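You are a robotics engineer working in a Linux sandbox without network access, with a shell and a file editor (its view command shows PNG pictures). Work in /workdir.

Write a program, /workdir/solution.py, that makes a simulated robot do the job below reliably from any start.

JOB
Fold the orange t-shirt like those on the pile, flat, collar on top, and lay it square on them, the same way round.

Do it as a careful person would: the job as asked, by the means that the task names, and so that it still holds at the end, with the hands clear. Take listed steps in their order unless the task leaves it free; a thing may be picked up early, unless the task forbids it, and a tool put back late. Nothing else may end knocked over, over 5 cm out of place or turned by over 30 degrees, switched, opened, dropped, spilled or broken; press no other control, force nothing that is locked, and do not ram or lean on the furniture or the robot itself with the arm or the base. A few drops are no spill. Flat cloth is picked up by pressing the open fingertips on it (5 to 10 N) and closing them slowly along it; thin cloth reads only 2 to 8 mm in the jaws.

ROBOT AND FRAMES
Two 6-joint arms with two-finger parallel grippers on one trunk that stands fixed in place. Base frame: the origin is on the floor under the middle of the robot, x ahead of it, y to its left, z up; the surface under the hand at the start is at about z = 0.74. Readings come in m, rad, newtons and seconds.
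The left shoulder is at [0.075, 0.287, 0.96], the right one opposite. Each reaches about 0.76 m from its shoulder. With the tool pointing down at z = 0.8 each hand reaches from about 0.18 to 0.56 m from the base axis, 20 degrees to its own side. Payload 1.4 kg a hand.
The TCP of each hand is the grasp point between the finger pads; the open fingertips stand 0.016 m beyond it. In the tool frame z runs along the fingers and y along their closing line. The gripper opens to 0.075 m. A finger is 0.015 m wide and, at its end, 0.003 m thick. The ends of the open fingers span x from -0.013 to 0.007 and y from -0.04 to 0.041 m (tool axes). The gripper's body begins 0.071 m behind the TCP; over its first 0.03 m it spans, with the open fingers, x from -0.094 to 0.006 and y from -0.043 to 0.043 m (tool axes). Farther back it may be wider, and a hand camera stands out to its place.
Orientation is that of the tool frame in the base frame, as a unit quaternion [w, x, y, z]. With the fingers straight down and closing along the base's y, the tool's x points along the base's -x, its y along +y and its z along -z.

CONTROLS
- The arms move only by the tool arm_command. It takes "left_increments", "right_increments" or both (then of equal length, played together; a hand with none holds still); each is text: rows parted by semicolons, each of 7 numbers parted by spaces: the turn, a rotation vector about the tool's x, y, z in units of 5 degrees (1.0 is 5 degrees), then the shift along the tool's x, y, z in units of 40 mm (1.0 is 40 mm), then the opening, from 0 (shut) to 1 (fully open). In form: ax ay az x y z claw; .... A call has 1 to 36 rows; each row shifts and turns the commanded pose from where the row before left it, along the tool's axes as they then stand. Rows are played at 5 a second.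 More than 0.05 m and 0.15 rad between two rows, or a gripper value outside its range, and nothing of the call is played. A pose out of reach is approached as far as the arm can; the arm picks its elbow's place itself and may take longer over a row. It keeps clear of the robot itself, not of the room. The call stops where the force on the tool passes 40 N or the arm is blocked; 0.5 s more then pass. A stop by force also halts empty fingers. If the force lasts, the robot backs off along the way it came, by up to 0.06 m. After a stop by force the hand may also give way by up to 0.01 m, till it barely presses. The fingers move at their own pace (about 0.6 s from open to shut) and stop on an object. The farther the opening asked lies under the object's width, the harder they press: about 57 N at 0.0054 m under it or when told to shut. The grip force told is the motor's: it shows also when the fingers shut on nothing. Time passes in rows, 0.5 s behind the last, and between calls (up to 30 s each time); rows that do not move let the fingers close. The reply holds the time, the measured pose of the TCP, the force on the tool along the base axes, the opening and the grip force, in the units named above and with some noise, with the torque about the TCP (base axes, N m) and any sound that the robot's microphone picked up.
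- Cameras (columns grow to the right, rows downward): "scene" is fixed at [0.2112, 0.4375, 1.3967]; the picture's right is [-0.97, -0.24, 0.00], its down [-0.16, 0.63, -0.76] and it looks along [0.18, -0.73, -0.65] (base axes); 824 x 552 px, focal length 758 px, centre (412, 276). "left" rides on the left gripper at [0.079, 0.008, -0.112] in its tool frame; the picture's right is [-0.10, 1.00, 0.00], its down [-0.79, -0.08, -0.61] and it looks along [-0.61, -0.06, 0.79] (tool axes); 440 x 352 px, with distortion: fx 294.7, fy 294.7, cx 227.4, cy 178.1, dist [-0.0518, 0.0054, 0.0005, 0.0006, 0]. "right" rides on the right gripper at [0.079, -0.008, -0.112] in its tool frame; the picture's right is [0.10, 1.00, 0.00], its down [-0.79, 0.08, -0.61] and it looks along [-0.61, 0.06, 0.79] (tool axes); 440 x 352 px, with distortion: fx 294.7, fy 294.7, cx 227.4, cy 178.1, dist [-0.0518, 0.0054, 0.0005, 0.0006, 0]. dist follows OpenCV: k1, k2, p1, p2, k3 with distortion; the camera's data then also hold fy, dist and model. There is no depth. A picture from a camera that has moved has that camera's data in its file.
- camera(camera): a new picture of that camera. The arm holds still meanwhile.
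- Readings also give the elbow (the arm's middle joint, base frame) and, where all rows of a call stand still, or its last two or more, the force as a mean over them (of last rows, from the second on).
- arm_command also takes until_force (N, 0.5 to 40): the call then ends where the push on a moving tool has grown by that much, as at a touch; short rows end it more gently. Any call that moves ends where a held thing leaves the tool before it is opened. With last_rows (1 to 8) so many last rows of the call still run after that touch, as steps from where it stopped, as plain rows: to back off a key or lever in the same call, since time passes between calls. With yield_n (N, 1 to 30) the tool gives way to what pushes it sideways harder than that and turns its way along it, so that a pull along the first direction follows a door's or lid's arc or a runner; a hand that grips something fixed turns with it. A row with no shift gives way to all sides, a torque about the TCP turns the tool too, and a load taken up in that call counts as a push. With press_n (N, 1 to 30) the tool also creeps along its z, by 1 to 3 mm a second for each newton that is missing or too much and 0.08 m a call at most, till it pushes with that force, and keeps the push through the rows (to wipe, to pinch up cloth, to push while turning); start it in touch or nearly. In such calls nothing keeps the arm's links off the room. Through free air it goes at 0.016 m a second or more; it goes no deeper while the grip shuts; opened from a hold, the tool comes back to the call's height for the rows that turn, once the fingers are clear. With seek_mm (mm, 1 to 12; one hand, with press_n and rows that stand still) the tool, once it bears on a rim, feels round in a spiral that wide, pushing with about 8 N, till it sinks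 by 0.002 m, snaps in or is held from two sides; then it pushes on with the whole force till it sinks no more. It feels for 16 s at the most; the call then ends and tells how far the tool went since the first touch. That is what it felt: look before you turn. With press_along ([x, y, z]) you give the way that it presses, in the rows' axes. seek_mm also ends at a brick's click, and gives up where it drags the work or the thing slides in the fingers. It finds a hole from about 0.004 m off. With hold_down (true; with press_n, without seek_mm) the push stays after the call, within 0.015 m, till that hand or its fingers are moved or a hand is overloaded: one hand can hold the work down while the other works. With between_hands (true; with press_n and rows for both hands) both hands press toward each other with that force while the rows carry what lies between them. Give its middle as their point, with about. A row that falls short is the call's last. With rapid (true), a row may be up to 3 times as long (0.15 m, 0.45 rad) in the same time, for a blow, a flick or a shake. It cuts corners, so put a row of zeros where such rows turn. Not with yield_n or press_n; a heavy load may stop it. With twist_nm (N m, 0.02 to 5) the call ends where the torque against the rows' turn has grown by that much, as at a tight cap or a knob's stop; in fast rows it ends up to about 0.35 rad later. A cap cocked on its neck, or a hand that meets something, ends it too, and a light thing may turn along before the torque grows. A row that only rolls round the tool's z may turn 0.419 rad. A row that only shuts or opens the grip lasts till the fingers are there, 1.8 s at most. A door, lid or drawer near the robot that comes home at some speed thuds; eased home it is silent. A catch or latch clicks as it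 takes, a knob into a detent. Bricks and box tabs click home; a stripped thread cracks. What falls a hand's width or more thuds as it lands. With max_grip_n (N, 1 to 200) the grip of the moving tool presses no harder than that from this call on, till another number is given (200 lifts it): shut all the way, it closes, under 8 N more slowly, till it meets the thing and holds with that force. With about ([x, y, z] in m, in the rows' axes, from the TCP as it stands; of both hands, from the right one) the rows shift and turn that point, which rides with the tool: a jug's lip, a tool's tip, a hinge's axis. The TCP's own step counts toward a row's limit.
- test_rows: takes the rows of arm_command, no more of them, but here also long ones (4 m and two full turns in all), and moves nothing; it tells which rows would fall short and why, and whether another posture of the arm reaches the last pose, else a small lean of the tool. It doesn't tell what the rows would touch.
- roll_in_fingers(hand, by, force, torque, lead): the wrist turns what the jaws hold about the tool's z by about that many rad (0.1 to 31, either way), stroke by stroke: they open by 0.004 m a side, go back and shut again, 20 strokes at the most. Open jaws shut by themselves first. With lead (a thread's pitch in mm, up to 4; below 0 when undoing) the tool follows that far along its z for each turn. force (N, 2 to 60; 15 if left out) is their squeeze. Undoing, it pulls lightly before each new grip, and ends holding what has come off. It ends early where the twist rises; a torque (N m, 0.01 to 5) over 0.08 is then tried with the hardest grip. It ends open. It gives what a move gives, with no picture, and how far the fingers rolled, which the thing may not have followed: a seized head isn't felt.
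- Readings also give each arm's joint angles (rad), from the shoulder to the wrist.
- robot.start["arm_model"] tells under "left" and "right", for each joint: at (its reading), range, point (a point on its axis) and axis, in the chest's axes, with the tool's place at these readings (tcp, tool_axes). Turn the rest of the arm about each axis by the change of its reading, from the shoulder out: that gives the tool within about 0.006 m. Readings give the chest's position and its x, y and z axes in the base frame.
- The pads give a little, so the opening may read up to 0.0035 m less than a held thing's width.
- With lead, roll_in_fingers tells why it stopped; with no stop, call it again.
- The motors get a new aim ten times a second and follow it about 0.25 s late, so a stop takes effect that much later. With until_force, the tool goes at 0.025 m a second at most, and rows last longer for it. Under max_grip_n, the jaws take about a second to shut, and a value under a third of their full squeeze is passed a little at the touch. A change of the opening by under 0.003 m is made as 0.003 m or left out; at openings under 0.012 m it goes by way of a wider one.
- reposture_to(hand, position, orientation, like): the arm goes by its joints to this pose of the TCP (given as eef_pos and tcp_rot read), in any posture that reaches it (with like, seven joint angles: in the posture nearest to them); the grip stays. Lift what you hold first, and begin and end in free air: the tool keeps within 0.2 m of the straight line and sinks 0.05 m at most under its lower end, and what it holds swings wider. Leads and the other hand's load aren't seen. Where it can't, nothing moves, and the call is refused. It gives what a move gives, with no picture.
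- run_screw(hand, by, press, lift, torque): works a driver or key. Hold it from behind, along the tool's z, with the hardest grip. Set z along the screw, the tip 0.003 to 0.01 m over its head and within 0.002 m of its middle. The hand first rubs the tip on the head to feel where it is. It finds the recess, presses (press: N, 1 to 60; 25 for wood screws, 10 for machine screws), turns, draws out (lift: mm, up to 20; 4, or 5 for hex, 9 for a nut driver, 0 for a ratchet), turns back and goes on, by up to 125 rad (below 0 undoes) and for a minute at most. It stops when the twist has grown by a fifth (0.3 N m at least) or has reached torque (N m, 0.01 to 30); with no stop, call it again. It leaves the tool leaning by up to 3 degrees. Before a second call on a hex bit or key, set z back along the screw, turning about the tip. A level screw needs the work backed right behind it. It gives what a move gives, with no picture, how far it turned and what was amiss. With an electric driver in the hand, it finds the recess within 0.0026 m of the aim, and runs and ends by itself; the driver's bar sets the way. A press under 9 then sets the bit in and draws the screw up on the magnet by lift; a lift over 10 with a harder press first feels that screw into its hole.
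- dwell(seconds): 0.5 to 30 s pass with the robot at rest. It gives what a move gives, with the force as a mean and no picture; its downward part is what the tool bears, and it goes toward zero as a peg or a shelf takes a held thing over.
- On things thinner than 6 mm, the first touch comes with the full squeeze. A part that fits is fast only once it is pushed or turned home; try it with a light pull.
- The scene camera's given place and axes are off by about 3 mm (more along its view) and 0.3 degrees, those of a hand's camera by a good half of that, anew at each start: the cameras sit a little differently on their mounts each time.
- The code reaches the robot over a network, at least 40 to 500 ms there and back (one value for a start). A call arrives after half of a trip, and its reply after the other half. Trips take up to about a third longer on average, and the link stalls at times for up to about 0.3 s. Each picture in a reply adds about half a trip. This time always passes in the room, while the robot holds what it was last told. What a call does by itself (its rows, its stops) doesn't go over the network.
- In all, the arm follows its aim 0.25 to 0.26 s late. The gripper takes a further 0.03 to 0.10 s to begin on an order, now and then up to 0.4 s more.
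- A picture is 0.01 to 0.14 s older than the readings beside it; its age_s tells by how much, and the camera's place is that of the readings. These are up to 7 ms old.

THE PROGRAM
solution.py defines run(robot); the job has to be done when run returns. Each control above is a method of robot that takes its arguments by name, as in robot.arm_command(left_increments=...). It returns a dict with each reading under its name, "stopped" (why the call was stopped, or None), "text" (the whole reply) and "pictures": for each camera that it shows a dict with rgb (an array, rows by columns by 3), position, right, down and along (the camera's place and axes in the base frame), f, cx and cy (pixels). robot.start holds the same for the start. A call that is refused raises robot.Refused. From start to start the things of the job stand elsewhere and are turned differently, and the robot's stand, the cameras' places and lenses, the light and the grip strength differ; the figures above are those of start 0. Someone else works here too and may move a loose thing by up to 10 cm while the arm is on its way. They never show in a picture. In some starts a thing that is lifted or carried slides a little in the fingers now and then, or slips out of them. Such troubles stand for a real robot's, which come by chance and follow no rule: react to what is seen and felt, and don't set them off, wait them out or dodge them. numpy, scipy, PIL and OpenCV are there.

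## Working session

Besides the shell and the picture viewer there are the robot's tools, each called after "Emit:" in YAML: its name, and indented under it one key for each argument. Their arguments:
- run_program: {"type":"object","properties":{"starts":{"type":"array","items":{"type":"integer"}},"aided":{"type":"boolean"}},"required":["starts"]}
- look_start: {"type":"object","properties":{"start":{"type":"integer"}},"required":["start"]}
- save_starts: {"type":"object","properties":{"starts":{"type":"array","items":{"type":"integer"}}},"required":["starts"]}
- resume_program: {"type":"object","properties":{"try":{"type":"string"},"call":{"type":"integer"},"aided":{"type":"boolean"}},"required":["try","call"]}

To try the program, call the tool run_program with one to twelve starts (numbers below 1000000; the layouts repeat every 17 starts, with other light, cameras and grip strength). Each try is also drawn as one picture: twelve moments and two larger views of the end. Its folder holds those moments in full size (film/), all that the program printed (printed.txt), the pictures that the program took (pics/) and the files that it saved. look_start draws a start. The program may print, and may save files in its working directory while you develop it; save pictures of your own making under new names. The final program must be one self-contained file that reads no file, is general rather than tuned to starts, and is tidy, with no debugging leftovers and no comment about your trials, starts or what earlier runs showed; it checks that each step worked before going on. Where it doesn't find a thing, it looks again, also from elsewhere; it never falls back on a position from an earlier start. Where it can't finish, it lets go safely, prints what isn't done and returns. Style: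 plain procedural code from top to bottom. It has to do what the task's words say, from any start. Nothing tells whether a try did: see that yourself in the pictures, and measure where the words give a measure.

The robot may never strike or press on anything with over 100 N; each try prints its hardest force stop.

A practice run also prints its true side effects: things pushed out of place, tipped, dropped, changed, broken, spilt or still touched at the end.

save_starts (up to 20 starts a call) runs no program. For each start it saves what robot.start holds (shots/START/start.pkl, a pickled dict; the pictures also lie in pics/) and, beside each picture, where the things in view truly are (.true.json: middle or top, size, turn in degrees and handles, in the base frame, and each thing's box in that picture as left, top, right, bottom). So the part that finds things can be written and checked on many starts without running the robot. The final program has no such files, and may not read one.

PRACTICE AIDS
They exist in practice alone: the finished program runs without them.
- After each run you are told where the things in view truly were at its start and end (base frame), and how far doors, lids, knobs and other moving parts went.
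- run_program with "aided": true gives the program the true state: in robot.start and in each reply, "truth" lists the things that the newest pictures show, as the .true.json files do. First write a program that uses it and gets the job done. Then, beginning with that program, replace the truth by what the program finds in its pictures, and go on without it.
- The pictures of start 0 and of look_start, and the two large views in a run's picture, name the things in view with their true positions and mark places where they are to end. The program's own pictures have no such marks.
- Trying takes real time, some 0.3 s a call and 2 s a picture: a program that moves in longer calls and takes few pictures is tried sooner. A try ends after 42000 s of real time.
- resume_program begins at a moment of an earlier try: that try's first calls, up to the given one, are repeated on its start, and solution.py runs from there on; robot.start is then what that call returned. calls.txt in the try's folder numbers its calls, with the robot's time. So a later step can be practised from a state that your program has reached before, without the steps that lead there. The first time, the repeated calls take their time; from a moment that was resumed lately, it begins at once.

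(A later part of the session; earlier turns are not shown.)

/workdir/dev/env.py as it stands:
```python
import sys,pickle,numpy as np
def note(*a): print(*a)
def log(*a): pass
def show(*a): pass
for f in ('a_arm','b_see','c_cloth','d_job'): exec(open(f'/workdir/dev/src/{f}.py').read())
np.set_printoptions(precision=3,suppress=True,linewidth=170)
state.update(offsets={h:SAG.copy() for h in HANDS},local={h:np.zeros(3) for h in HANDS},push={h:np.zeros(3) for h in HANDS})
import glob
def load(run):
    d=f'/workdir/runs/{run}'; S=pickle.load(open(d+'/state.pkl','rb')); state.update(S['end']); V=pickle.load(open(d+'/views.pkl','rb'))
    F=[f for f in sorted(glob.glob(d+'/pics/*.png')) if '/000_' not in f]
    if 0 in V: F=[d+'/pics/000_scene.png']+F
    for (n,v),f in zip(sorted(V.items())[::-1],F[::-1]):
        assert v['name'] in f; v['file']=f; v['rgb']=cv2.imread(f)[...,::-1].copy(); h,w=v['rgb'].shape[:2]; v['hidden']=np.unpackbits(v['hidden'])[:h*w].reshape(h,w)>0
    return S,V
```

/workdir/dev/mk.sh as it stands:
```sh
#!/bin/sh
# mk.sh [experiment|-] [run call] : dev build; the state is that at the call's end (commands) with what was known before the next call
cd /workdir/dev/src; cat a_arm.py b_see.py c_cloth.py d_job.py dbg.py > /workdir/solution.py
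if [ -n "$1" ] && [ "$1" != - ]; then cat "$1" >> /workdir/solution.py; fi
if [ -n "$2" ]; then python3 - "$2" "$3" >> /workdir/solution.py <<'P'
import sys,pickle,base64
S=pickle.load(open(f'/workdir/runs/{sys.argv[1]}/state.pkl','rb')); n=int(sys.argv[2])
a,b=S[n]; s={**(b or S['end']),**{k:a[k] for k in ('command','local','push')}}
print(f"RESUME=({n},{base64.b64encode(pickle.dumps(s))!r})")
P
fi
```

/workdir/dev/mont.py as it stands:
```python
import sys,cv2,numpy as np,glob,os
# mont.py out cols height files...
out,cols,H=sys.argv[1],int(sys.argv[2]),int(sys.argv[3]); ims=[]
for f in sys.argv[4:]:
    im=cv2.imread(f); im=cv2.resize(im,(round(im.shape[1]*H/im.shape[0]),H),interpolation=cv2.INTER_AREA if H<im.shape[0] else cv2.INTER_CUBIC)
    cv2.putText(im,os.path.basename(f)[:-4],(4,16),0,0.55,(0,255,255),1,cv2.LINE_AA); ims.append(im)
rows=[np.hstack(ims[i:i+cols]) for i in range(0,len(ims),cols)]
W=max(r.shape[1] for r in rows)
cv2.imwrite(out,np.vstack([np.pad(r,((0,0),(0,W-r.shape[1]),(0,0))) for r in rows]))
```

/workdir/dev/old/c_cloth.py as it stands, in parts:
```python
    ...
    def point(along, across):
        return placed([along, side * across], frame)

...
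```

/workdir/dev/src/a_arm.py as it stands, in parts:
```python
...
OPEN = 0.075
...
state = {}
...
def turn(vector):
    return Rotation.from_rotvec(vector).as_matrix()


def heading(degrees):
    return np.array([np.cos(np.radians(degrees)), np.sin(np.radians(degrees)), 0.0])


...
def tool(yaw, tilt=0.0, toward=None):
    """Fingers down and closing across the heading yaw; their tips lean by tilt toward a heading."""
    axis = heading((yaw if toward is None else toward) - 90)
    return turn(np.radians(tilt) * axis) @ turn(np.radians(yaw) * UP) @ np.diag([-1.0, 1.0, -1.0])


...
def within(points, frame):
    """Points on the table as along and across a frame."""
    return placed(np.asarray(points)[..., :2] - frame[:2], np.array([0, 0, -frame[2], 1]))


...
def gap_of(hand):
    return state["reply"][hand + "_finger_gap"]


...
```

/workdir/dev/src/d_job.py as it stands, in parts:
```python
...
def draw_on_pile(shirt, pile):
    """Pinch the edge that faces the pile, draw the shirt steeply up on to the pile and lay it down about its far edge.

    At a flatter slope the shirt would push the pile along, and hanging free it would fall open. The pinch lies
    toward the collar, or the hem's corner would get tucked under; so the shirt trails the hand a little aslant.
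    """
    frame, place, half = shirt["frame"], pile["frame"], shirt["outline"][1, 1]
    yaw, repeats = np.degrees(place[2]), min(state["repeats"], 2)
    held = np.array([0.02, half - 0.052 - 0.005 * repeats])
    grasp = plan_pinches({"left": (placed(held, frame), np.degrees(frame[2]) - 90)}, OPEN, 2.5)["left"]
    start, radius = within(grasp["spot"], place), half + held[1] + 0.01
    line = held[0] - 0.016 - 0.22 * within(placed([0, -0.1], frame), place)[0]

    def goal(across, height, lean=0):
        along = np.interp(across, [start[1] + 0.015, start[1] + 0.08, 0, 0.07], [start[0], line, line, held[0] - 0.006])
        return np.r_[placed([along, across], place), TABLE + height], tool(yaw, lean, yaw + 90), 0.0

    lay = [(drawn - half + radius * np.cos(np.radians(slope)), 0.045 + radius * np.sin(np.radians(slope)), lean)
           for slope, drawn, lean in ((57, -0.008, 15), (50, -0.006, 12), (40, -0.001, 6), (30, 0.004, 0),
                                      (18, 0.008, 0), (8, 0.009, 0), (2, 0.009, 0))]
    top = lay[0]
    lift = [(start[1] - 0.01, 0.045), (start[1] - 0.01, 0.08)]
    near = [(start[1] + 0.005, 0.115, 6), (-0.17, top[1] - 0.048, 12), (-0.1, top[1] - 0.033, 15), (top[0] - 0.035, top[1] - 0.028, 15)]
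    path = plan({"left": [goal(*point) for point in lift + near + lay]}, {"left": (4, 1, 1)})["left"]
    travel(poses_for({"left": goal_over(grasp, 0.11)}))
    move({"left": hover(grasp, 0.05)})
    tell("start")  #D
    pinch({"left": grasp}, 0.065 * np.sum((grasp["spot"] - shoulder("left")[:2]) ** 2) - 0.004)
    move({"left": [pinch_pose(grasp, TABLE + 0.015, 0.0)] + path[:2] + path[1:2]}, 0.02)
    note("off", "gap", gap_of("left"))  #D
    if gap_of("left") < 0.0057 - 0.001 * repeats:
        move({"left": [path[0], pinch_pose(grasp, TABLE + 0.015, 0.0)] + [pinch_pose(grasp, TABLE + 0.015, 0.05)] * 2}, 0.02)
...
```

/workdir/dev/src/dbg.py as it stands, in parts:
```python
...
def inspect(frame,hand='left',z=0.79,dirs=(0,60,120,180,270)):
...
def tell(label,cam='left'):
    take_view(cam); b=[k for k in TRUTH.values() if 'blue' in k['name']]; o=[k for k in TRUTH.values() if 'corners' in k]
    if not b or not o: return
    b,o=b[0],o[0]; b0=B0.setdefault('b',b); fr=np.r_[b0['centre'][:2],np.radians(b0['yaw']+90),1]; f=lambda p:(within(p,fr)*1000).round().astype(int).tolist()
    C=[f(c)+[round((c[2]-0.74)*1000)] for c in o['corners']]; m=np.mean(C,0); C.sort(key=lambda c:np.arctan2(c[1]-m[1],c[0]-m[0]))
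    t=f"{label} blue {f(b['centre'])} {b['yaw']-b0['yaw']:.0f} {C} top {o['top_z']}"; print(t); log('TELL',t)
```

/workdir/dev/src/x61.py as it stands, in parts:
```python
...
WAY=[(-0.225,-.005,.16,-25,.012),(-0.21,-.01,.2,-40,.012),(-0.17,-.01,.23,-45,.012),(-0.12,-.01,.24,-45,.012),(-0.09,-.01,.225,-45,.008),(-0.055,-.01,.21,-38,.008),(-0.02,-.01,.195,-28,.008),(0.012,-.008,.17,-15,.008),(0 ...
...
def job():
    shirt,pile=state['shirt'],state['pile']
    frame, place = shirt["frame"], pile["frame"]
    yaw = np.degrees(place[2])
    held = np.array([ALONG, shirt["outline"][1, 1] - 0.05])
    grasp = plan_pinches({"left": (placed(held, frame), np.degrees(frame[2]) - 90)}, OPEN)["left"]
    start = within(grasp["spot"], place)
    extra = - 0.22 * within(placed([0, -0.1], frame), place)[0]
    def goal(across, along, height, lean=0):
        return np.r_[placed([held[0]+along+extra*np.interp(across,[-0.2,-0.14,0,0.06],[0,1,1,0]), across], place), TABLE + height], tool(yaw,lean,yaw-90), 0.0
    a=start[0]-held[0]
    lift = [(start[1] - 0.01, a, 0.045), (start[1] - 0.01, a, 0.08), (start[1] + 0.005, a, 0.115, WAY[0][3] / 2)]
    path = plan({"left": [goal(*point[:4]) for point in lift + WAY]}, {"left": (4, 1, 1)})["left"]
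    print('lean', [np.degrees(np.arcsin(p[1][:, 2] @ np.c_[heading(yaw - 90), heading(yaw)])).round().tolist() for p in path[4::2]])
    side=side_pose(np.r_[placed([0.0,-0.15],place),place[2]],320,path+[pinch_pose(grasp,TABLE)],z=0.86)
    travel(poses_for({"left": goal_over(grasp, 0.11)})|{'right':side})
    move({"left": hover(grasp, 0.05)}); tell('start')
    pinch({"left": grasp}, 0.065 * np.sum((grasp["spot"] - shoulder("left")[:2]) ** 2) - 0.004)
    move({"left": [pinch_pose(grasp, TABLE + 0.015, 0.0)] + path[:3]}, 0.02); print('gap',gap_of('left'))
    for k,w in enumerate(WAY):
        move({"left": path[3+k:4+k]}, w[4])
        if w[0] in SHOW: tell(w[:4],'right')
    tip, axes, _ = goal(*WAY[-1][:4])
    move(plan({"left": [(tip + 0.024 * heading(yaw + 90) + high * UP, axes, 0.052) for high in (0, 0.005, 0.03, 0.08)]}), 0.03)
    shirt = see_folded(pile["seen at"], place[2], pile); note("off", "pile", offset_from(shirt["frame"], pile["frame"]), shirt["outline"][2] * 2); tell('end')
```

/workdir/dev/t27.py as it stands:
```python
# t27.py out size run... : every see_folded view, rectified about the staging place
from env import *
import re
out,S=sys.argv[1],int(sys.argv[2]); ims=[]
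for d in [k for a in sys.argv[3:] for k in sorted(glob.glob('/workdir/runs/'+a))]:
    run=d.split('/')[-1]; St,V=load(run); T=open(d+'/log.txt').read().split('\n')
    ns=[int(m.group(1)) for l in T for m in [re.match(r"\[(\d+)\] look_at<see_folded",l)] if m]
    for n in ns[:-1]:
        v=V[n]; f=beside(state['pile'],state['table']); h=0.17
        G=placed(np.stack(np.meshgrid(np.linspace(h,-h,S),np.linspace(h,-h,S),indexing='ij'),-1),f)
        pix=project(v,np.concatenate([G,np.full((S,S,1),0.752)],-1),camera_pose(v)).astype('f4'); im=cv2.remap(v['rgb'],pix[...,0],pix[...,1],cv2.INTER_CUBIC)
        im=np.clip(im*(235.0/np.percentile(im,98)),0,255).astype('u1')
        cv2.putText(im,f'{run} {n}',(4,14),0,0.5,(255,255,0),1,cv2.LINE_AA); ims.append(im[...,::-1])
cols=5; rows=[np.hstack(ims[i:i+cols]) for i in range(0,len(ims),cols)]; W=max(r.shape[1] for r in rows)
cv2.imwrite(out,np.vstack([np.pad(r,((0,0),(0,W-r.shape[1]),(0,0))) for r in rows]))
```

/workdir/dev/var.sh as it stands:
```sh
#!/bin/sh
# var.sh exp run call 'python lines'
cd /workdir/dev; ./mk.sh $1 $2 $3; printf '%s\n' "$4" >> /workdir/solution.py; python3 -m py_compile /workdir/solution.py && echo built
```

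View /tmp/m.png

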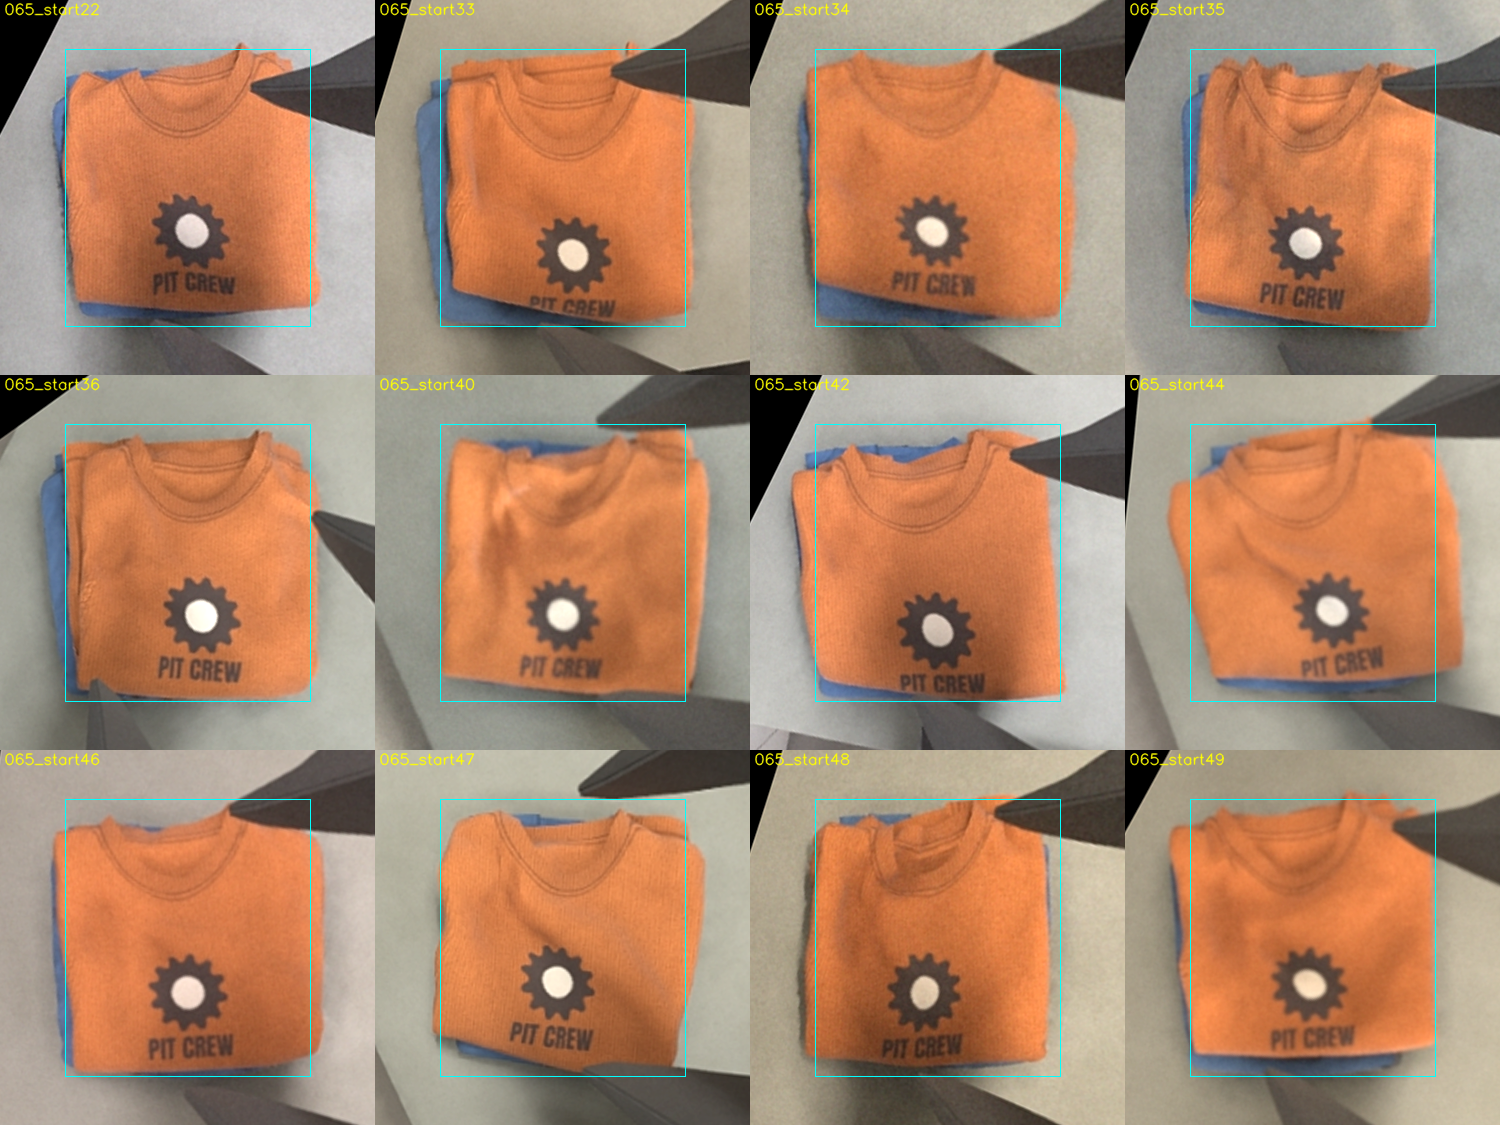

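View /tmp/n.png

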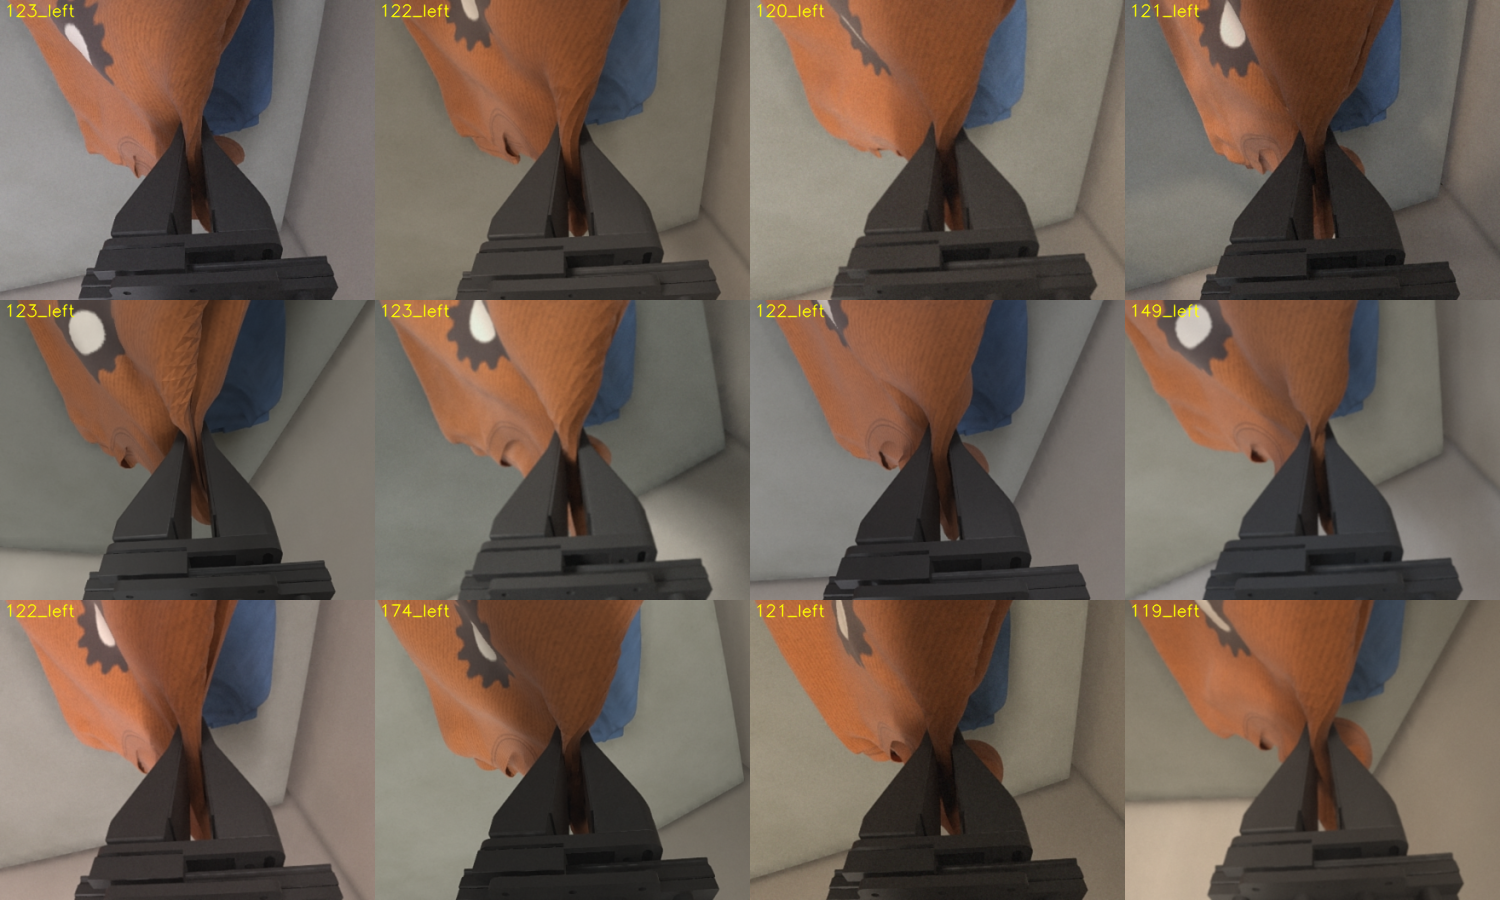

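```bash
cd /workdir/dev; python3 - <<'E'
s=open('src/x61.py').read()
s=s.replace('def goal(across, along, height, lean=0):','def goal(across, along, height, lean=0, step=0, pitch=0):').replace('tool(yaw,lean,yaw-90), 0.0','turn(np.radians(pitch)*heading(yaw-90))@tool(yaw,lean,yaw-90), 0.0')
s=s.replace('goal(*point[:4])','goal(*point)').replace('goal(*WAY[-1][:4])','goal(*WAY[-1])').replace('[1, 1] - 0.05]','[1, 1] - 0.052]').replace('- 90)}, OPEN)["left"]','- 90)}, OPEN, 2.5)["left"]')
s=s.replace("print('gap',gap_of('left'))","print('gap',gap_of('left'),'half',shirt['outline'][1,1].round(3))").replace("tell(w[:4],'right')","tell((w[0],w[2]),'right')")
s+="    inspect(place,dirs=(300,))\n"
open('src/x62.py','w').write(s)
E
grep -n "find_pile<lay_on_pile\|TELL start" ../runs/065_start33/log.txt ../runs/065_start46/log.txt | cut -c1-140; sed -n 84,92p ../runs/065_start33/calls.txt | cut -c1-100; grep -n "find_pile<lay_on_pile" ../runs/061_start42/log.txt | cut -c1-100
```

```text
../runs/065_start33/log.txt:144:[87] look_at<find_pile<lay_on_pile camera {'camera': 'left'} w=1281
../runs/065_start33/log.txt:154:TELL start blue [0, 0] 0 [[-109, -373, 18], [129, -392, 12], [140, -201, 3], [-100, -170, 21]] top 0.777
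../runs/065_start46/log.txt:142:[86] look_at<find_pile<lay_on_pile camera {'camera': 'left'} w=1089
../runs/065_start46/log.txt:152:TELL start blue [0, 0] 0 [[-127, -389, 28], [99, -387, 9], [96, -182, 11], [-136, -178, 15]] top 0.775
84 201.9 s arm_command
85 202.2 s camera
86 209.4 s arm_command
87 209.8 s camera
88 213.9 s arm_command
89 215.4 s arm_command
90 215.8 s camera
91 217.6 s arm_command
92 220.3 s arm_command
142:[86] look_at<find_pile<lay_on_pile camera {'camera': 'left'} w=1750
```

```bash
cd /workdir/dev; ./var.sh x62.py 065_start33 87 "WAY=[(-0.17,-.012,.15,-10,.015),(-0.12,-.016,.175,-10,.012),(-0.07,-.016,.195,-10,.008),(-0.045,-.016,.212,-10,.005),(-0.028,-.016,.214,-10,.005),(-0.005,-.015,.196,-8,.005),(0.02,-.012,.17,-4,.005),(0.045,-.008,.135,0,.005),(0.063,-.006,.098,0,.006),(0.071,-.006,.069,0,.006),(0.073,-.006,.051,0,.005)]; SHOW=(-0.12,-0.07,-0.045,-0.028,-0.005,0.045)"
```

```text
built
```

Emit:
resume_program:
  try: "065_start33"
  call: 87
  aided: true

```text
start 33: the program ran to its end; ended at 268 s after 30 calls; force stops 0; side effects: none; picture: runs/066_start33/film.png
truly, at the start (base frame, m): orange t-shirt middle [0.457, -0.112, 0.742], its own corners (two of the hem, then the upper outer ends) [[0.193, -0.289, 0.742], [0.201, 0.075, 0.742], [0.589, 0.159, 0.743], [0.578, -0.389, 0.742]], the middle of its top edge [0.681, -0.117, 0.742], 100% lying open; folded blue t-shirt middle [0.356, 0.334, 0.771], turned -98.0 degrees; folded grey t-shirt middle [0.357, 0.328, 0.75], turned -100.0 degrees
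truly, at the end (base frame, m): orange t-shirt middle [0.35, 0.327, 0.796], its own corners (two of the hem, then the upper outer ends) [[0.472, 0.358, 0.803], [0.478, 0.225, 0.769], [0.385, 0.319, 0.788], [0.335, 0.317, 0.787]], the middle of its top edge [0.446, 0.329, 0.794], 28% lying open; folded blue t-shirt middle [0.356, 0.334, 0.771], turned -98.0 degrees; folded grey t-shirt middle [0.357, 0.328, 0.75], turned -100.0 degrees
lean [[-10.0, -0.0], [-10.0, -0.0], [-8.0, -0.0], [-0.0, -0.0], [-0.0, -0.0]]
start blue [0, 0] 0 [[-109, -373, 18], [129, -392, 12], [140, -201, 3], [-100, -170, 21]] top 0.777
gap 0.0072 half 0.107
(-0.12, 0.175) blue [0, 0] 0 [[-99, -203, 16], [94, -186, 12], [126, -100, 34], [-70, -43, 133]] top 0.955
(-0.07, 0.195) blue [0, 0] 0 [[-104, -145, 16], [80, -166, 25], [89, -32, 177], [-67, 5, 149]] top 0.974
(-0.045, 0.212) blue [0, 0] 0 [[-104, -128, 38], [83, -144, 34], [87, -8, 198], [-67, 28, 164]] top 0.991
(-0.028, 0.214) blue [0, 0] 0 [[-105, -121, 46], [83, -138, 41], [88, 6, 199], [-66, 41, 164]] top 0.994
(-0.005, 0.196) blue [0, 0] 0 [[-106, -118, 49], [82, -134, 45], [89, 29, 184], [-70, 60, 145]] top 0.981
(0.045, 0.135) blue [0, 0] 0 [[-102, -118, 56], [119, -109, 11], [100, 72, 125], [-70, 90, 73]] top 0.919
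[113] off pile [ 0.005 -0.011  0.414] [0.219 0.227]
end blue [0, 0] 0 [[-103, -114, 50], [119, -109, 11], [109, 100, 51], [-89, 97, 62]] top 0.833
```

```bash
cd /workdir/dev; P=../runs/066_start33/pics; python3 mont.py /tmp/m.png 3 400 $(ls $P/*right.png) $(ls $P/*left.png | tail -2)
```

```text
(no output)
```

View /tmp/m.png

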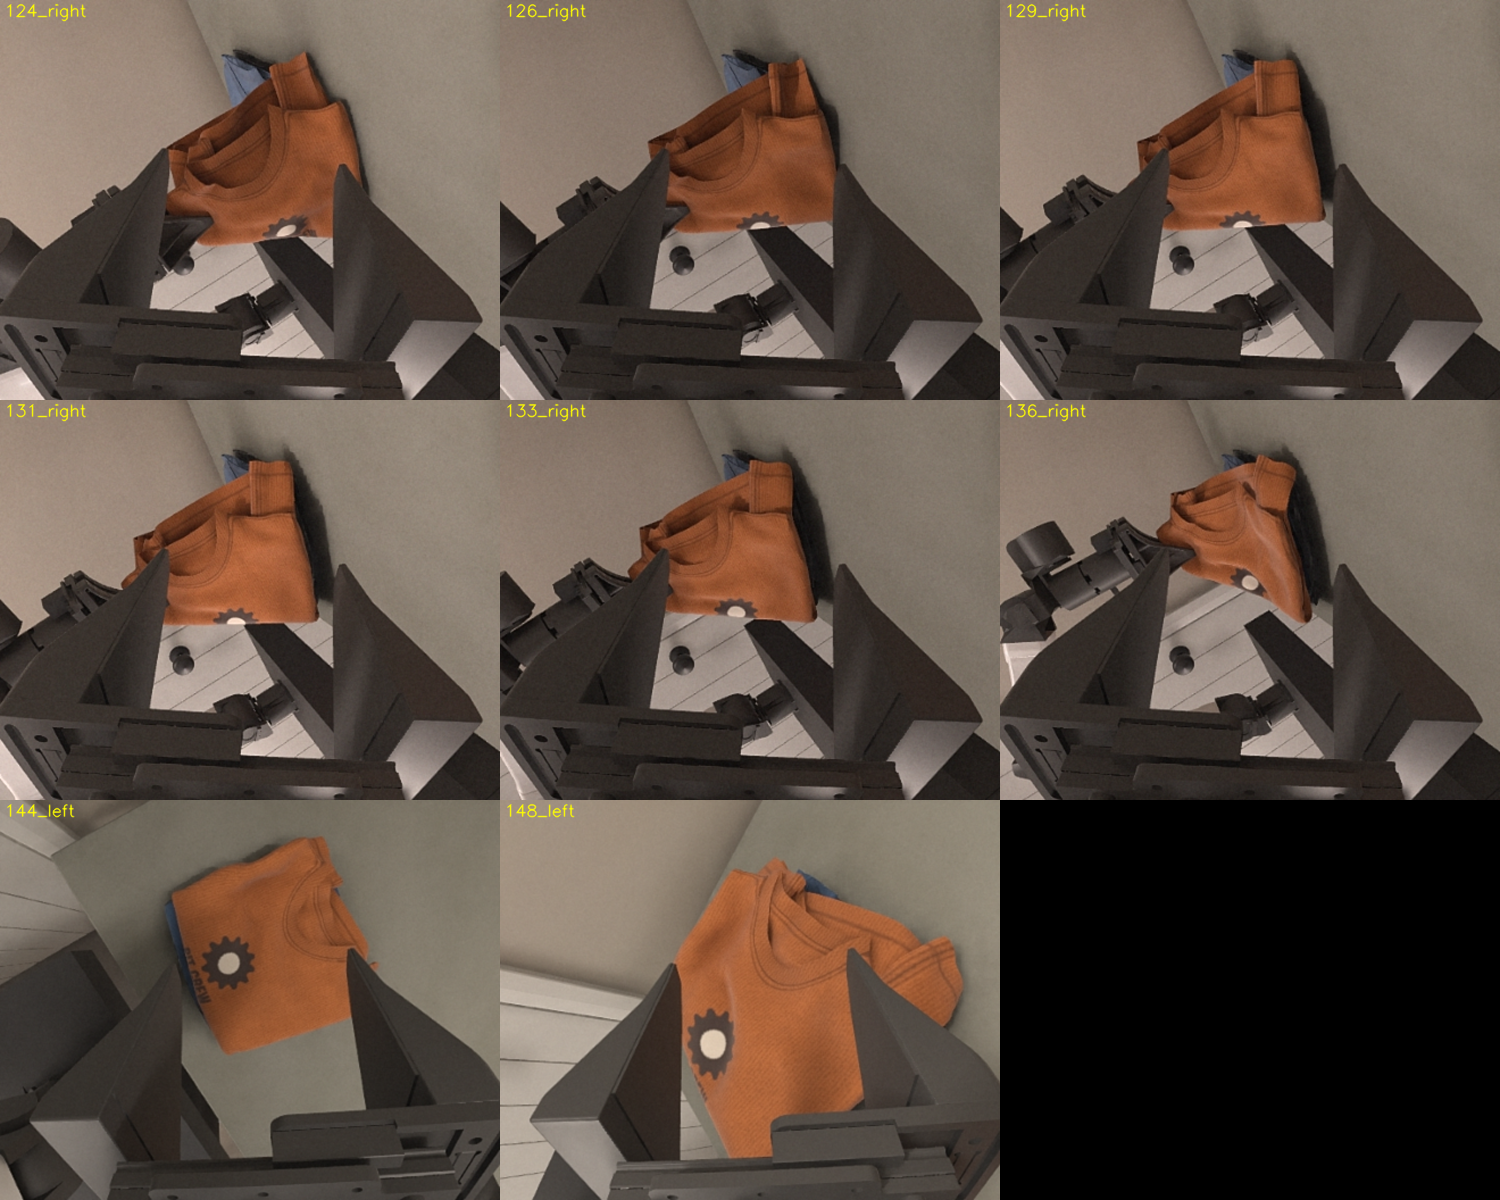

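```bash
cd /workdir/dev; cat > t31.py <<'E'
# hem's own corners before and after the draw
from env import *
import glob,sys
for d in [k for a in sys.argv[1:] for k in sorted(glob.glob('/workdir/runs/'+a))]:
    L=pickle.load(open(d+'/log.pkl','rb')); out=[]; S=pickle.load(open(d+'/state.pkl','rb')); pile=S['end']['pile']['frame']; last=None
    for n,tag,r,c in L:
        o=[k for k in r.get('truth',[]) if 'own_corners' in k]
        if o and 'left_ft_force' not in r or o and tag.startswith(('tell','look_at<look_with')):
            o=o[0]; oc=np.array(o['own_corners']); sep=np.linalg.norm(oc[0]-oc[1])*1e3
            if tag.startswith('tell'):
                C=within(np.array(o['corners']),pile); q=within(oc,pile); m=C.mean(0)
                out.append(f"{sep:.0f} ({(q[0,1]-m[1])*1e3:.0f},{(q[1,1]-m[1])*1e3:.0f})")
            elif tag.startswith('look_at<look_with') and sep<200 and last!=round(sep): out.append(f'{sep:.0f}'); last=round(sep)
    print(d[-11:],' | '.join(out))
E
python3 t31.py '061*' '064*' '065*' '066*'
```

```text
061_start21 41 | 45 | 44 (10,-30) | 65 (40,-7) | 61 (38,-17)
061_start22 75 | 76 | 74 (49,-25) | 79 (47,-32) | 86 (37,-33) | 86 (32,-53)
061_start33 47 | 54 | 50 (17,-33) | 48 (15,-34) | 90 (38,-45) | 93 (23,-70)
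061_start34 74 | 78 | 72 (10,-60) | 119 (60,-50) | 113 (52,-60)
061_start35 51 | 52 | 49 | 47 (16,-31) | 58 (25,-24) | 55 (15,-38)
061_start36 85 | 80 | 81 (37,-44) | 94 (51,-23) | 94 (57,-36)
061_start37 67 | 66 | 77 | 73 (25,-46) | 112 (47,-48) | 112 (46,-62)
061_start40 59 | 67 | 61 (21,-40) | 65 (18,-47) | 100 (46,-33) | 99 (47,-51)
061_start42 77 | 79 | 79 (48,-31) | 96 (53,-24) | 97 (57,-39)
061_start46 59 | 63 | 59 (23,-36) | 88 (46,-27) | 90 (46,-41)
061_start47 61 | 63 | 66 | 60 (19,-40) | 96 (23,-41) | 101 (44,-56)
061_start48 64 | 66 | 64 (21,-42) | 91 (38,-40) | 84 (35,-47)
064_start42 79 (48,-31) | 86 (29,1) | 87 (37,-17) | 99 (40,-11) | 99 (42,1) | 98 (47,-4) | 86 (62,-19) | 71 (45,-26)
065_start22 68 | 72 | 71 (40,-31) | 95 (43,-21) | 102 (61,-40)
065_start33 60 | 63 | 57 (15,-42) | 116 (7,-29) | 109 (43,-61)
065_start34 65 | 70 | 65 (20,-44) | 108 (34,-40) | 106 (24,-80)
065_start35 82 | 86 | 79 (13,-65) | 91 (6,-53) | 91 (27,-64)
065_start36 87 | 84 | 83 (43,-40) | 132 (49,-41) | 133 (59,-74)
065_start40 61 | 74 | 65 (16,-47) | 110 (39,-46) | 121 (56,-64)
065_start42 62 | 65 | 66 (52,-13) | 93 (43,-15) | 90 (47,-40)
065_start44 60 | 59 | 60 | 61 (27,-34) | 87 (28,-22) | 89 (33,-49)
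065_start46 62 | 65 | 63 (24,-39) | 124 (41,-33) | 117 (45,-69)
065_start47 39 | 21 | 20 | 21 | 19 (-1,-17) | 73 (11,-32) | 76 (5,-65)
065_start48 62 | 68 | 68 (26,-41) | 82 (42,-6) | 80 (46,-31)
065_start49 74 | 75 | 75 (27,-48) | 120 (53,-17) | 105 (55,-46)
066_start33 57 (15,-42) | 123 (4,28) | 141 (-4,-26) | 150 (-0,-33) | 152 (4,-37) | 150 (16,-46) | 139 (37,-71) | 137 (49,-82)
```

```bash
cd /workdir/dev; python3 - <<'E'
s=open('src/dbg.py').read()
s=s.replace('''top {o['top_z']}"''','''sep {np.linalg.norm(np.subtract(*o['own_corners'][:2]))*1e3:.0f} top {o['top_z']}"''')
open('src/dbg.py','w').write(s)
E
./var.sh x62.py 065_start33 87 "WAY=[(-0.17,-.012,.14,-10,.015,20),(-0.12,-.016,.155,-10,.012,22),(-0.07,-.016,.17,-10,.008,22),(-0.045,-.016,.19,-10,.005,22),(-0.025,-.016,.2,-10,.005,22),(-0.003,-.015,.19,-8,.005,20),(0.02,-.012,.167,-4,.005,14),(0.045,-.008,.135,0,.005,7),(0.063,-.006,.098,0,.006,0),(0.071,-.006,.069,0,.006,0),(0.073,-.006,.051,0,.005,0)]; SHOW=(-0.17,-0.12,-0.07,-0.025,-0.003,0.045)"
```

```text
built
```

Emit:
resume_program:
  try: "065_start33"
  call: 87
  aided: true

```text
start 33: the program ran to its end; ended at 268 s after 30 calls; force stops 0; side effects: none; picture: runs/067_start33/film.png
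truly, at the start (base frame, m): orange t-shirt middle [0.457, -0.112, 0.742], its own corners (two of the hem, then the upper outer ends) [[0.193, -0.289, 0.742], [0.201, 0.075, 0.742], [0.589, 0.159, 0.743], [0.578, -0.389, 0.742]], the middle of its top edge [0.681, -0.117, 0.742], 100% lying open; folded blue t-shirt middle [0.356, 0.334, 0.771], turned -98.0 degrees; folded grey t-shirt middle [0.357, 0.328, 0.75], turned -100.0 degrees
truly, at the end (base frame, m): orange t-shirt middle [0.363, 0.325, 0.798], its own corners (two of the hem, then the upper outer ends) [[0.482, 0.37, 0.809], [0.479, 0.25, 0.774], [0.385, 0.351, 0.811], [0.367, 0.31, 0.786]], the middle of its top edge [0.451, 0.342, 0.794], 24% lying open; folded blue t-shirt middle [0.358, 0.344, 0.771], turned -95.0 degrees; folded grey t-shirt middle [0.356, 0.329, 0.75], turned -100.0 degrees
lean [[-10.0, 22.0], [-10.0, 22.0], [-8.0, 20.0], [-0.0, 7.0], [-0.0, -0.0]]
start blue [0, 0] 0 [[-109, -373, 18], [129, -392, 12], [140, -201, 3], [-100, -170, 21]] sep 57 top 0.777
gap 0.0075 half 0.107
(-0.17, 0.14) blue [0, 0] 0 [[-78, -276, 26], [112, -246, 16], [114, -144, 31], [-73, -97, 83]] sep 122 top 0.937
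(-0.12, 0.155) blue [0, 0] 0 [[-71, -215, 21], [108, -190, 16], [121, -96, 34], [-77, -42, 99]] sep 133 top 0.954
(-0.07, 0.17) blue [0, 0] 0 [[-62, -181, 18], [112, -146, 34], [129, -91, 30], [-81, -5, 105]] sep 152 top 0.97
(-0.025, 0.2) blue [1, 7] 3 [[-60, -133, 22], [121, -105, 69], [85, -5, 196], [-82, 36, 134]] sep 158 top 1.0
(-0.003, 0.19) blue [1, 10] 3 [[-60, -131, 26], [124, -99, 34], [83, 17, 183], [-86, 49, 121]] sep 155 top 0.99
(0.045, 0.135) blue [1, 10] 3 [[-63, -129, 45], [122, -104, 42], [97, 69, 124], [-81, 73, 69]] sep 132 top 0.925
[113] off pile [ 0.022 -0.011  9.947] [0.214 0.219]
end blue [1, 10] 3 [[-62, -128, 50], [122, -103, 42], [101, 104, 43], [-93, 75, 66]] sep 125 top 0.829
```

```bash
cd /workdir/dev; ./var.sh x62.py 065_start33 87 "WAY=[(-0.17,-.016,.14,-10,.015),(-0.12,-.022,.155,-10,.012),(-0.07,-.022,.17,-10,.008),(-0.045,-.022,.19,-10,.005),(-0.025,-.022,.2,-10,.005),(-0.003,-.02,.19,-8,.005),(0.02,-.016,.167,-4,.005),(0.045,-.01,.135,0,.005),(0.063,-.006,.098,0,.006),(0.071,-.006,.069,0,.006),(0.073,-.006,.051,0,.005)]; ALONG=0.04; SHOW=(-0.17,-0.12,-0.07,-0.025,-0.003,0.045)"
```

```text
built
```

Emit:
resume_program:
  try: "065_start33"
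  call: 87
  aided: true

```text
start 33: the program ran to its end; ended at 269 s after 30 calls; force stops 0; side effects: none; picture: runs/068_start33/film.png
truly, at the start (base frame, m): orange t-shirt middle [0.457, -0.112, 0.742], its own corners (two of the hem, then the upper outer ends) [[0.193, -0.289, 0.742], [0.201, 0.075, 0.742], [0.589, 0.159, 0.743], [0.578, -0.389, 0.742]], the middle of its top edge [0.681, -0.117, 0.742], 100% lying open; folded blue t-shirt middle [0.356, 0.334, 0.771], turned -98.0 degrees; folded grey t-shirt middle [0.357, 0.328, 0.75], turned -100.0 degrees
truly, at the end (base frame, m): orange t-shirt middle [0.352, 0.325, 0.794], its own corners (two of the hem, then the upper outer ends) [[0.47, 0.357, 0.794], [0.486, 0.259, 0.772], [0.384, 0.338, 0.79], [0.336, 0.314, 0.787]], the middle of its top edge [0.448, 0.327, 0.787], 27% lying open; folded blue t-shirt middle [0.355, 0.353, 0.771], turned -95.0 degrees; folded grey t-shirt middle [0.357, 0.328, 0.75], turned -100.0 degrees
lean [[-10.0, -0.0], [-10.0, -0.0], [-8.0, -0.0], [-0.0, -0.0], [-0.0, -0.0]]
start blue [0, 0] 0 [[-109, -373, 18], [129, -392, 12], [140, -201, 3], [-100, -170, 21]] sep 57 top 0.777
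gap 0.0067 half 0.107
(-0.17, 0.14) blue [0, 0] 0 [[-80, -297, 18], [147, -226, 10], [106, -144, 65], [-58, -105, 66]] sep 70 top 0.91
(-0.12, 0.155) blue [0, 0] 0 [[-95, -225, 26], [137, -155, 7], [99, -89, 69], [-57, -46, 83]] sep 78 top 0.925
(-0.07, 0.17) blue [0, 0] 0 [[-103, -175, 20], [133, -135, 8], [96, -53, 149], [-52, -1, 93]] sep 97 top 0.94
(-0.025, 0.2) blue [-4, 19] 3 [[-98, -130, 27], [90, -121, 36], [128, -52, 58], [-53, 41, 122]] sep 115 top 0.97
(-0.003, 0.19) blue [-4, 19] 3 [[-97, -126, 34], [91, -113, 41], [133, -40, 54], [-56, 56, 110]] sep 116 top 0.963
(0.045, 0.135) blue [-4, 19] 3 [[-98, -123, 44], [139, -89, 21], [106, 55, 134], [-59, 74, 49]] sep 107 top 0.91
[113] off pile [ 0.013 -0.008  6.401] [0.222 0.212]
end blue [-4, 19] 3 [[-94, -120, 38], [137, -92, 17], [107, 108, 49], [-79, 81, 49]] sep 102 top 0.832
```

```bash
cd /workdir/dev; P=../runs/067_start33/pics; Q=../runs/068_start33/pics; python3 mont.py /tmp/m.png 4 300 $(ls $P/*right.png) $(ls $P/*left.png | tail -2) $(ls $Q/*right.png) $(ls $Q/*left.png | tail -2)
```

```text
(no output)
```

View /tmp/m.png

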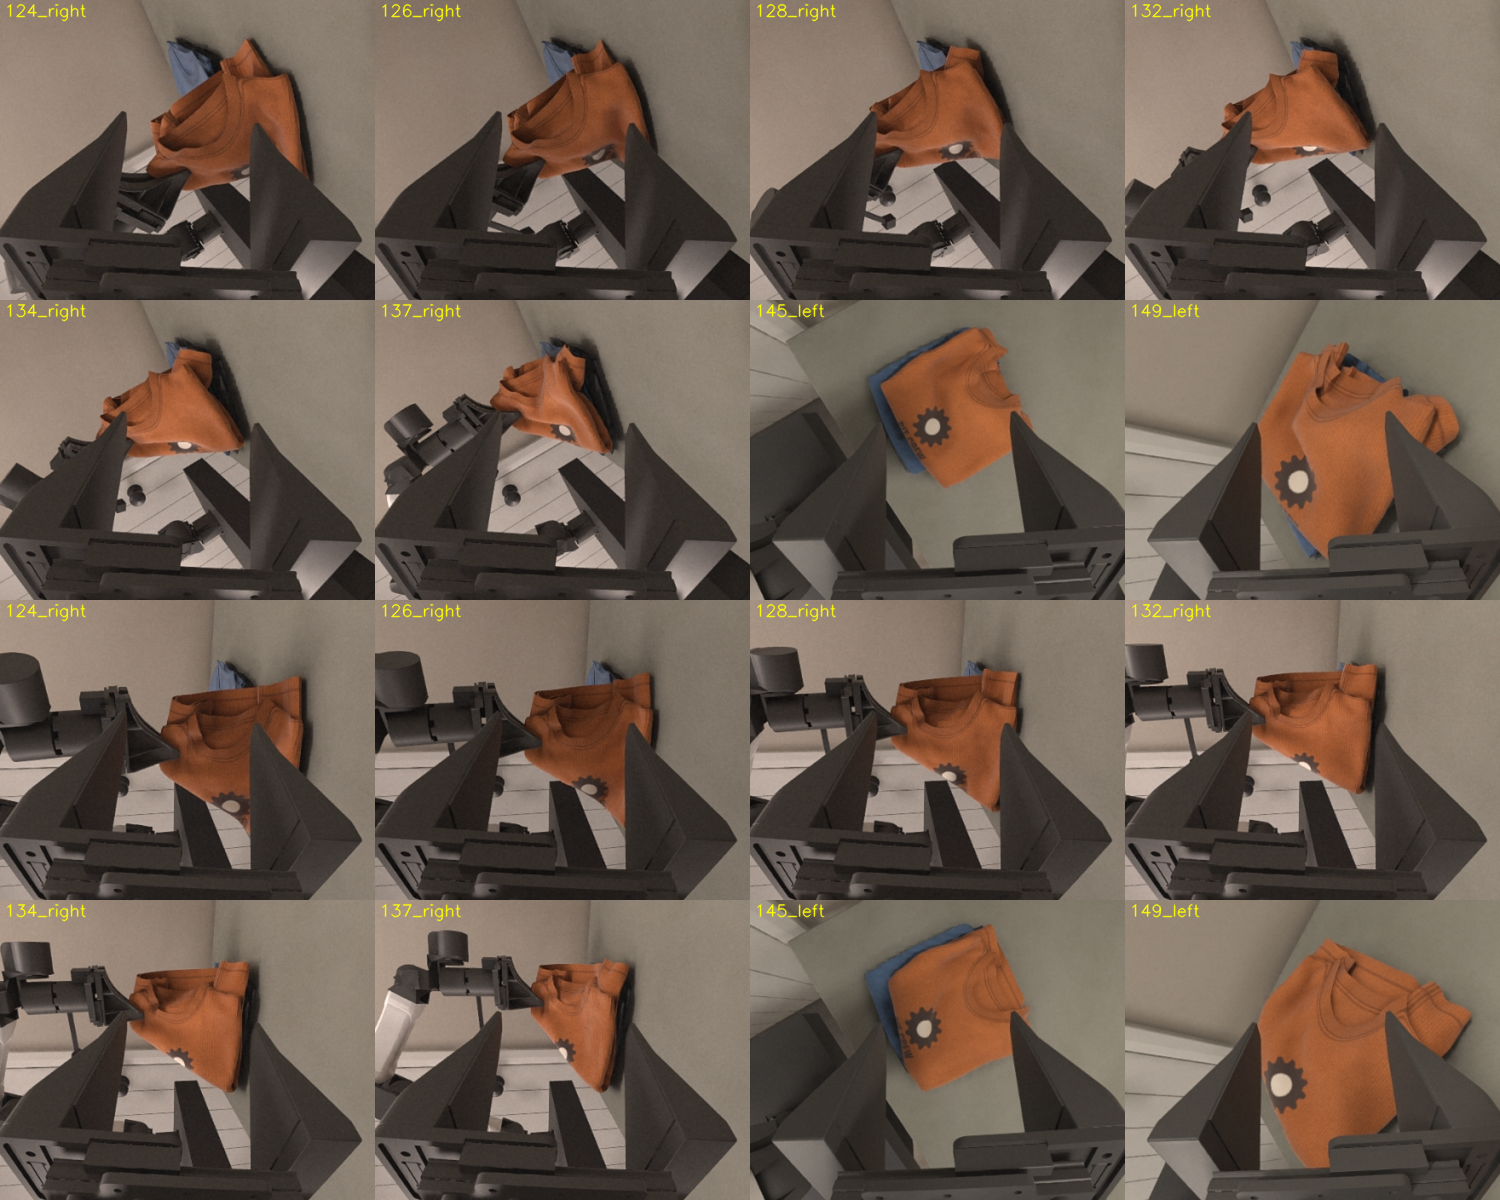

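```bash
cd /workdir/dev; ./var.sh x62.py 065_start33 87 "WAY=[(-0.17,-.012,.14,25,.015),(-0.12,-.016,.16,40,.012),(-0.07,-.016,.175,42,.008),(-0.035,-.016,.19,42,.005),(-0.01,-.016,.195,42,.005),(0.01,-.015,.185,32,.005),(0.03,-.012,.163,15,.005),(0.05,-.008,.135,0,.005),(0.064,-.006,.098,0,.006),(0.071,-.006,.069,0,.006),(0.073,-.006,.051,0,.005)]; SHOW=(-0.17,-0.12,-0.07,-0.035,-0.01,0.05)"
```

```text
built
```

Emit:
resume_program:
  try: "065_start33"
  call: 87
  aided: true

```text
start 33: the program ran to its end; ended at 268 s after 30 calls; force stops 0; side effects: none; picture: runs/069_start33/film.png
truly, at the start (base frame, m): orange t-shirt middle [0.457, -0.112, 0.742], its own corners (two of the hem, then the upper outer ends) [[0.193, -0.289, 0.742], [0.201, 0.075, 0.742], [0.589, 0.159, 0.743], [0.578, -0.389, 0.742]], the middle of its top edge [0.681, -0.117, 0.742], 100% lying open; folded blue t-shirt middle [0.356, 0.334, 0.771], turned -98.0 degrees; folded grey t-shirt middle [0.357, 0.328, 0.75], turned -100.0 degrees
truly, at the end (base frame, m): orange t-shirt middle [0.353, 0.328, 0.793], its own corners (two of the hem, then the upper outer ends) [[0.474, 0.364, 0.793], [0.481, 0.236, 0.755], [0.401, 0.312, 0.789], [0.339, 0.323, 0.787]], the middle of its top edge [0.444, 0.345, 0.794], 27% lying open; folded blue t-shirt middle [0.352, 0.36, 0.771], turned -95.0 degrees; folded grey t-shirt middle [0.357, 0.328, 0.75], turned -100.0 degrees
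lean [[40.0, 0.0], [41.0, 1.0], [31.0, 1.0], [-0.0, 0.0], [-0.0, 0.0]]
start blue [0, 0] 0 [[-109, -373, 18], [129, -392, 12], [140, -201, 3], [-100, -170, 21]] sep 57 top 0.777
gap 0.0078 half 0.107
(-0.17, 0.14) blue [0, 0] 0 [[-86, -280, 16], [144, -215, 7], [72, -103, 109], [-65, -90, 82]] sep 76 top 0.919
(-0.12, 0.16) blue [0, 0] 0 [[-89, -220, 21], [139, -139, 11], [66, -54, 126], [-55, -38, 90]] sep 84 top 0.935
(-0.07, 0.175) blue [0, 0] 0 [[-97, -166, 17], [141, -127, 10], [70, -10, 140], [-51, 9, 103]] sep 112 top 0.95
(-0.035, 0.19) blue [-5, 14] 1 [[-97, -134, 32], [138, -120, 2], [80, 14, 161], [-48, 42, 117]] sep 148 top 0.967
(-0.01, 0.195) blue [-8, 25] 3 [[-90, -128, 39], [135, -100, 2], [80, 40, 167], [-51, 61, 121]] sep 164 top 0.974
(0.05, 0.135) blue [-8, 25] 3 [[-95, -115, 34], [133, -92, 12], [97, 78, 116], [-75, 93, 70]] sep 147 top 0.916
[113] off pile [ 0.006 -0.007  2.166] [0.215 0.219]
end blue [-8, 25] 3 [[-100, -111, 31], [133, -93, 12], [99, 108, 49], [-89, 97, 63]] sep 134 top 0.834
```

```bash
cd /workdir/dev; P=../runs/069_start33/pics; python3 mont.py /tmp/m.png 4 300 $(ls $P/*right.png) $(ls $P/*left.png | tail -2)
```

```text
(no output)
```

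View /tmp/m.png

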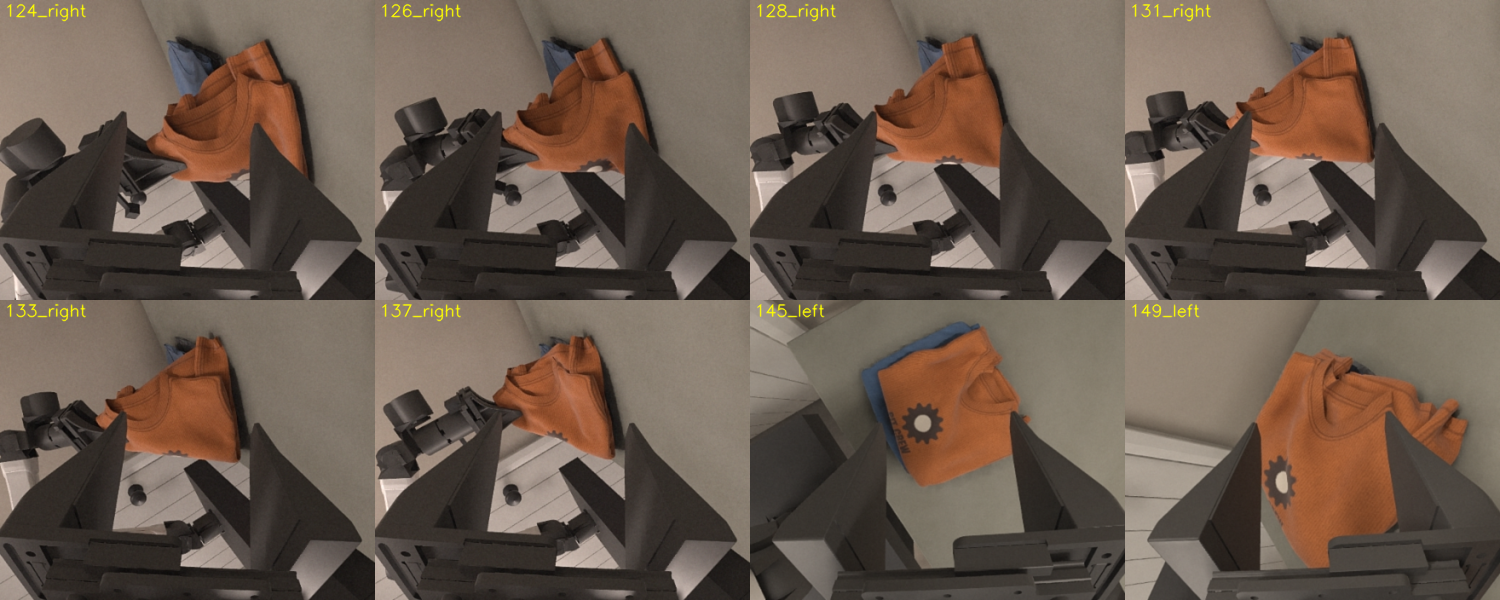

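```bash
cd /workdir/dev; python3 t27.py /tmp/m.png 300 '065_start*'
```

```text
(no output)
```

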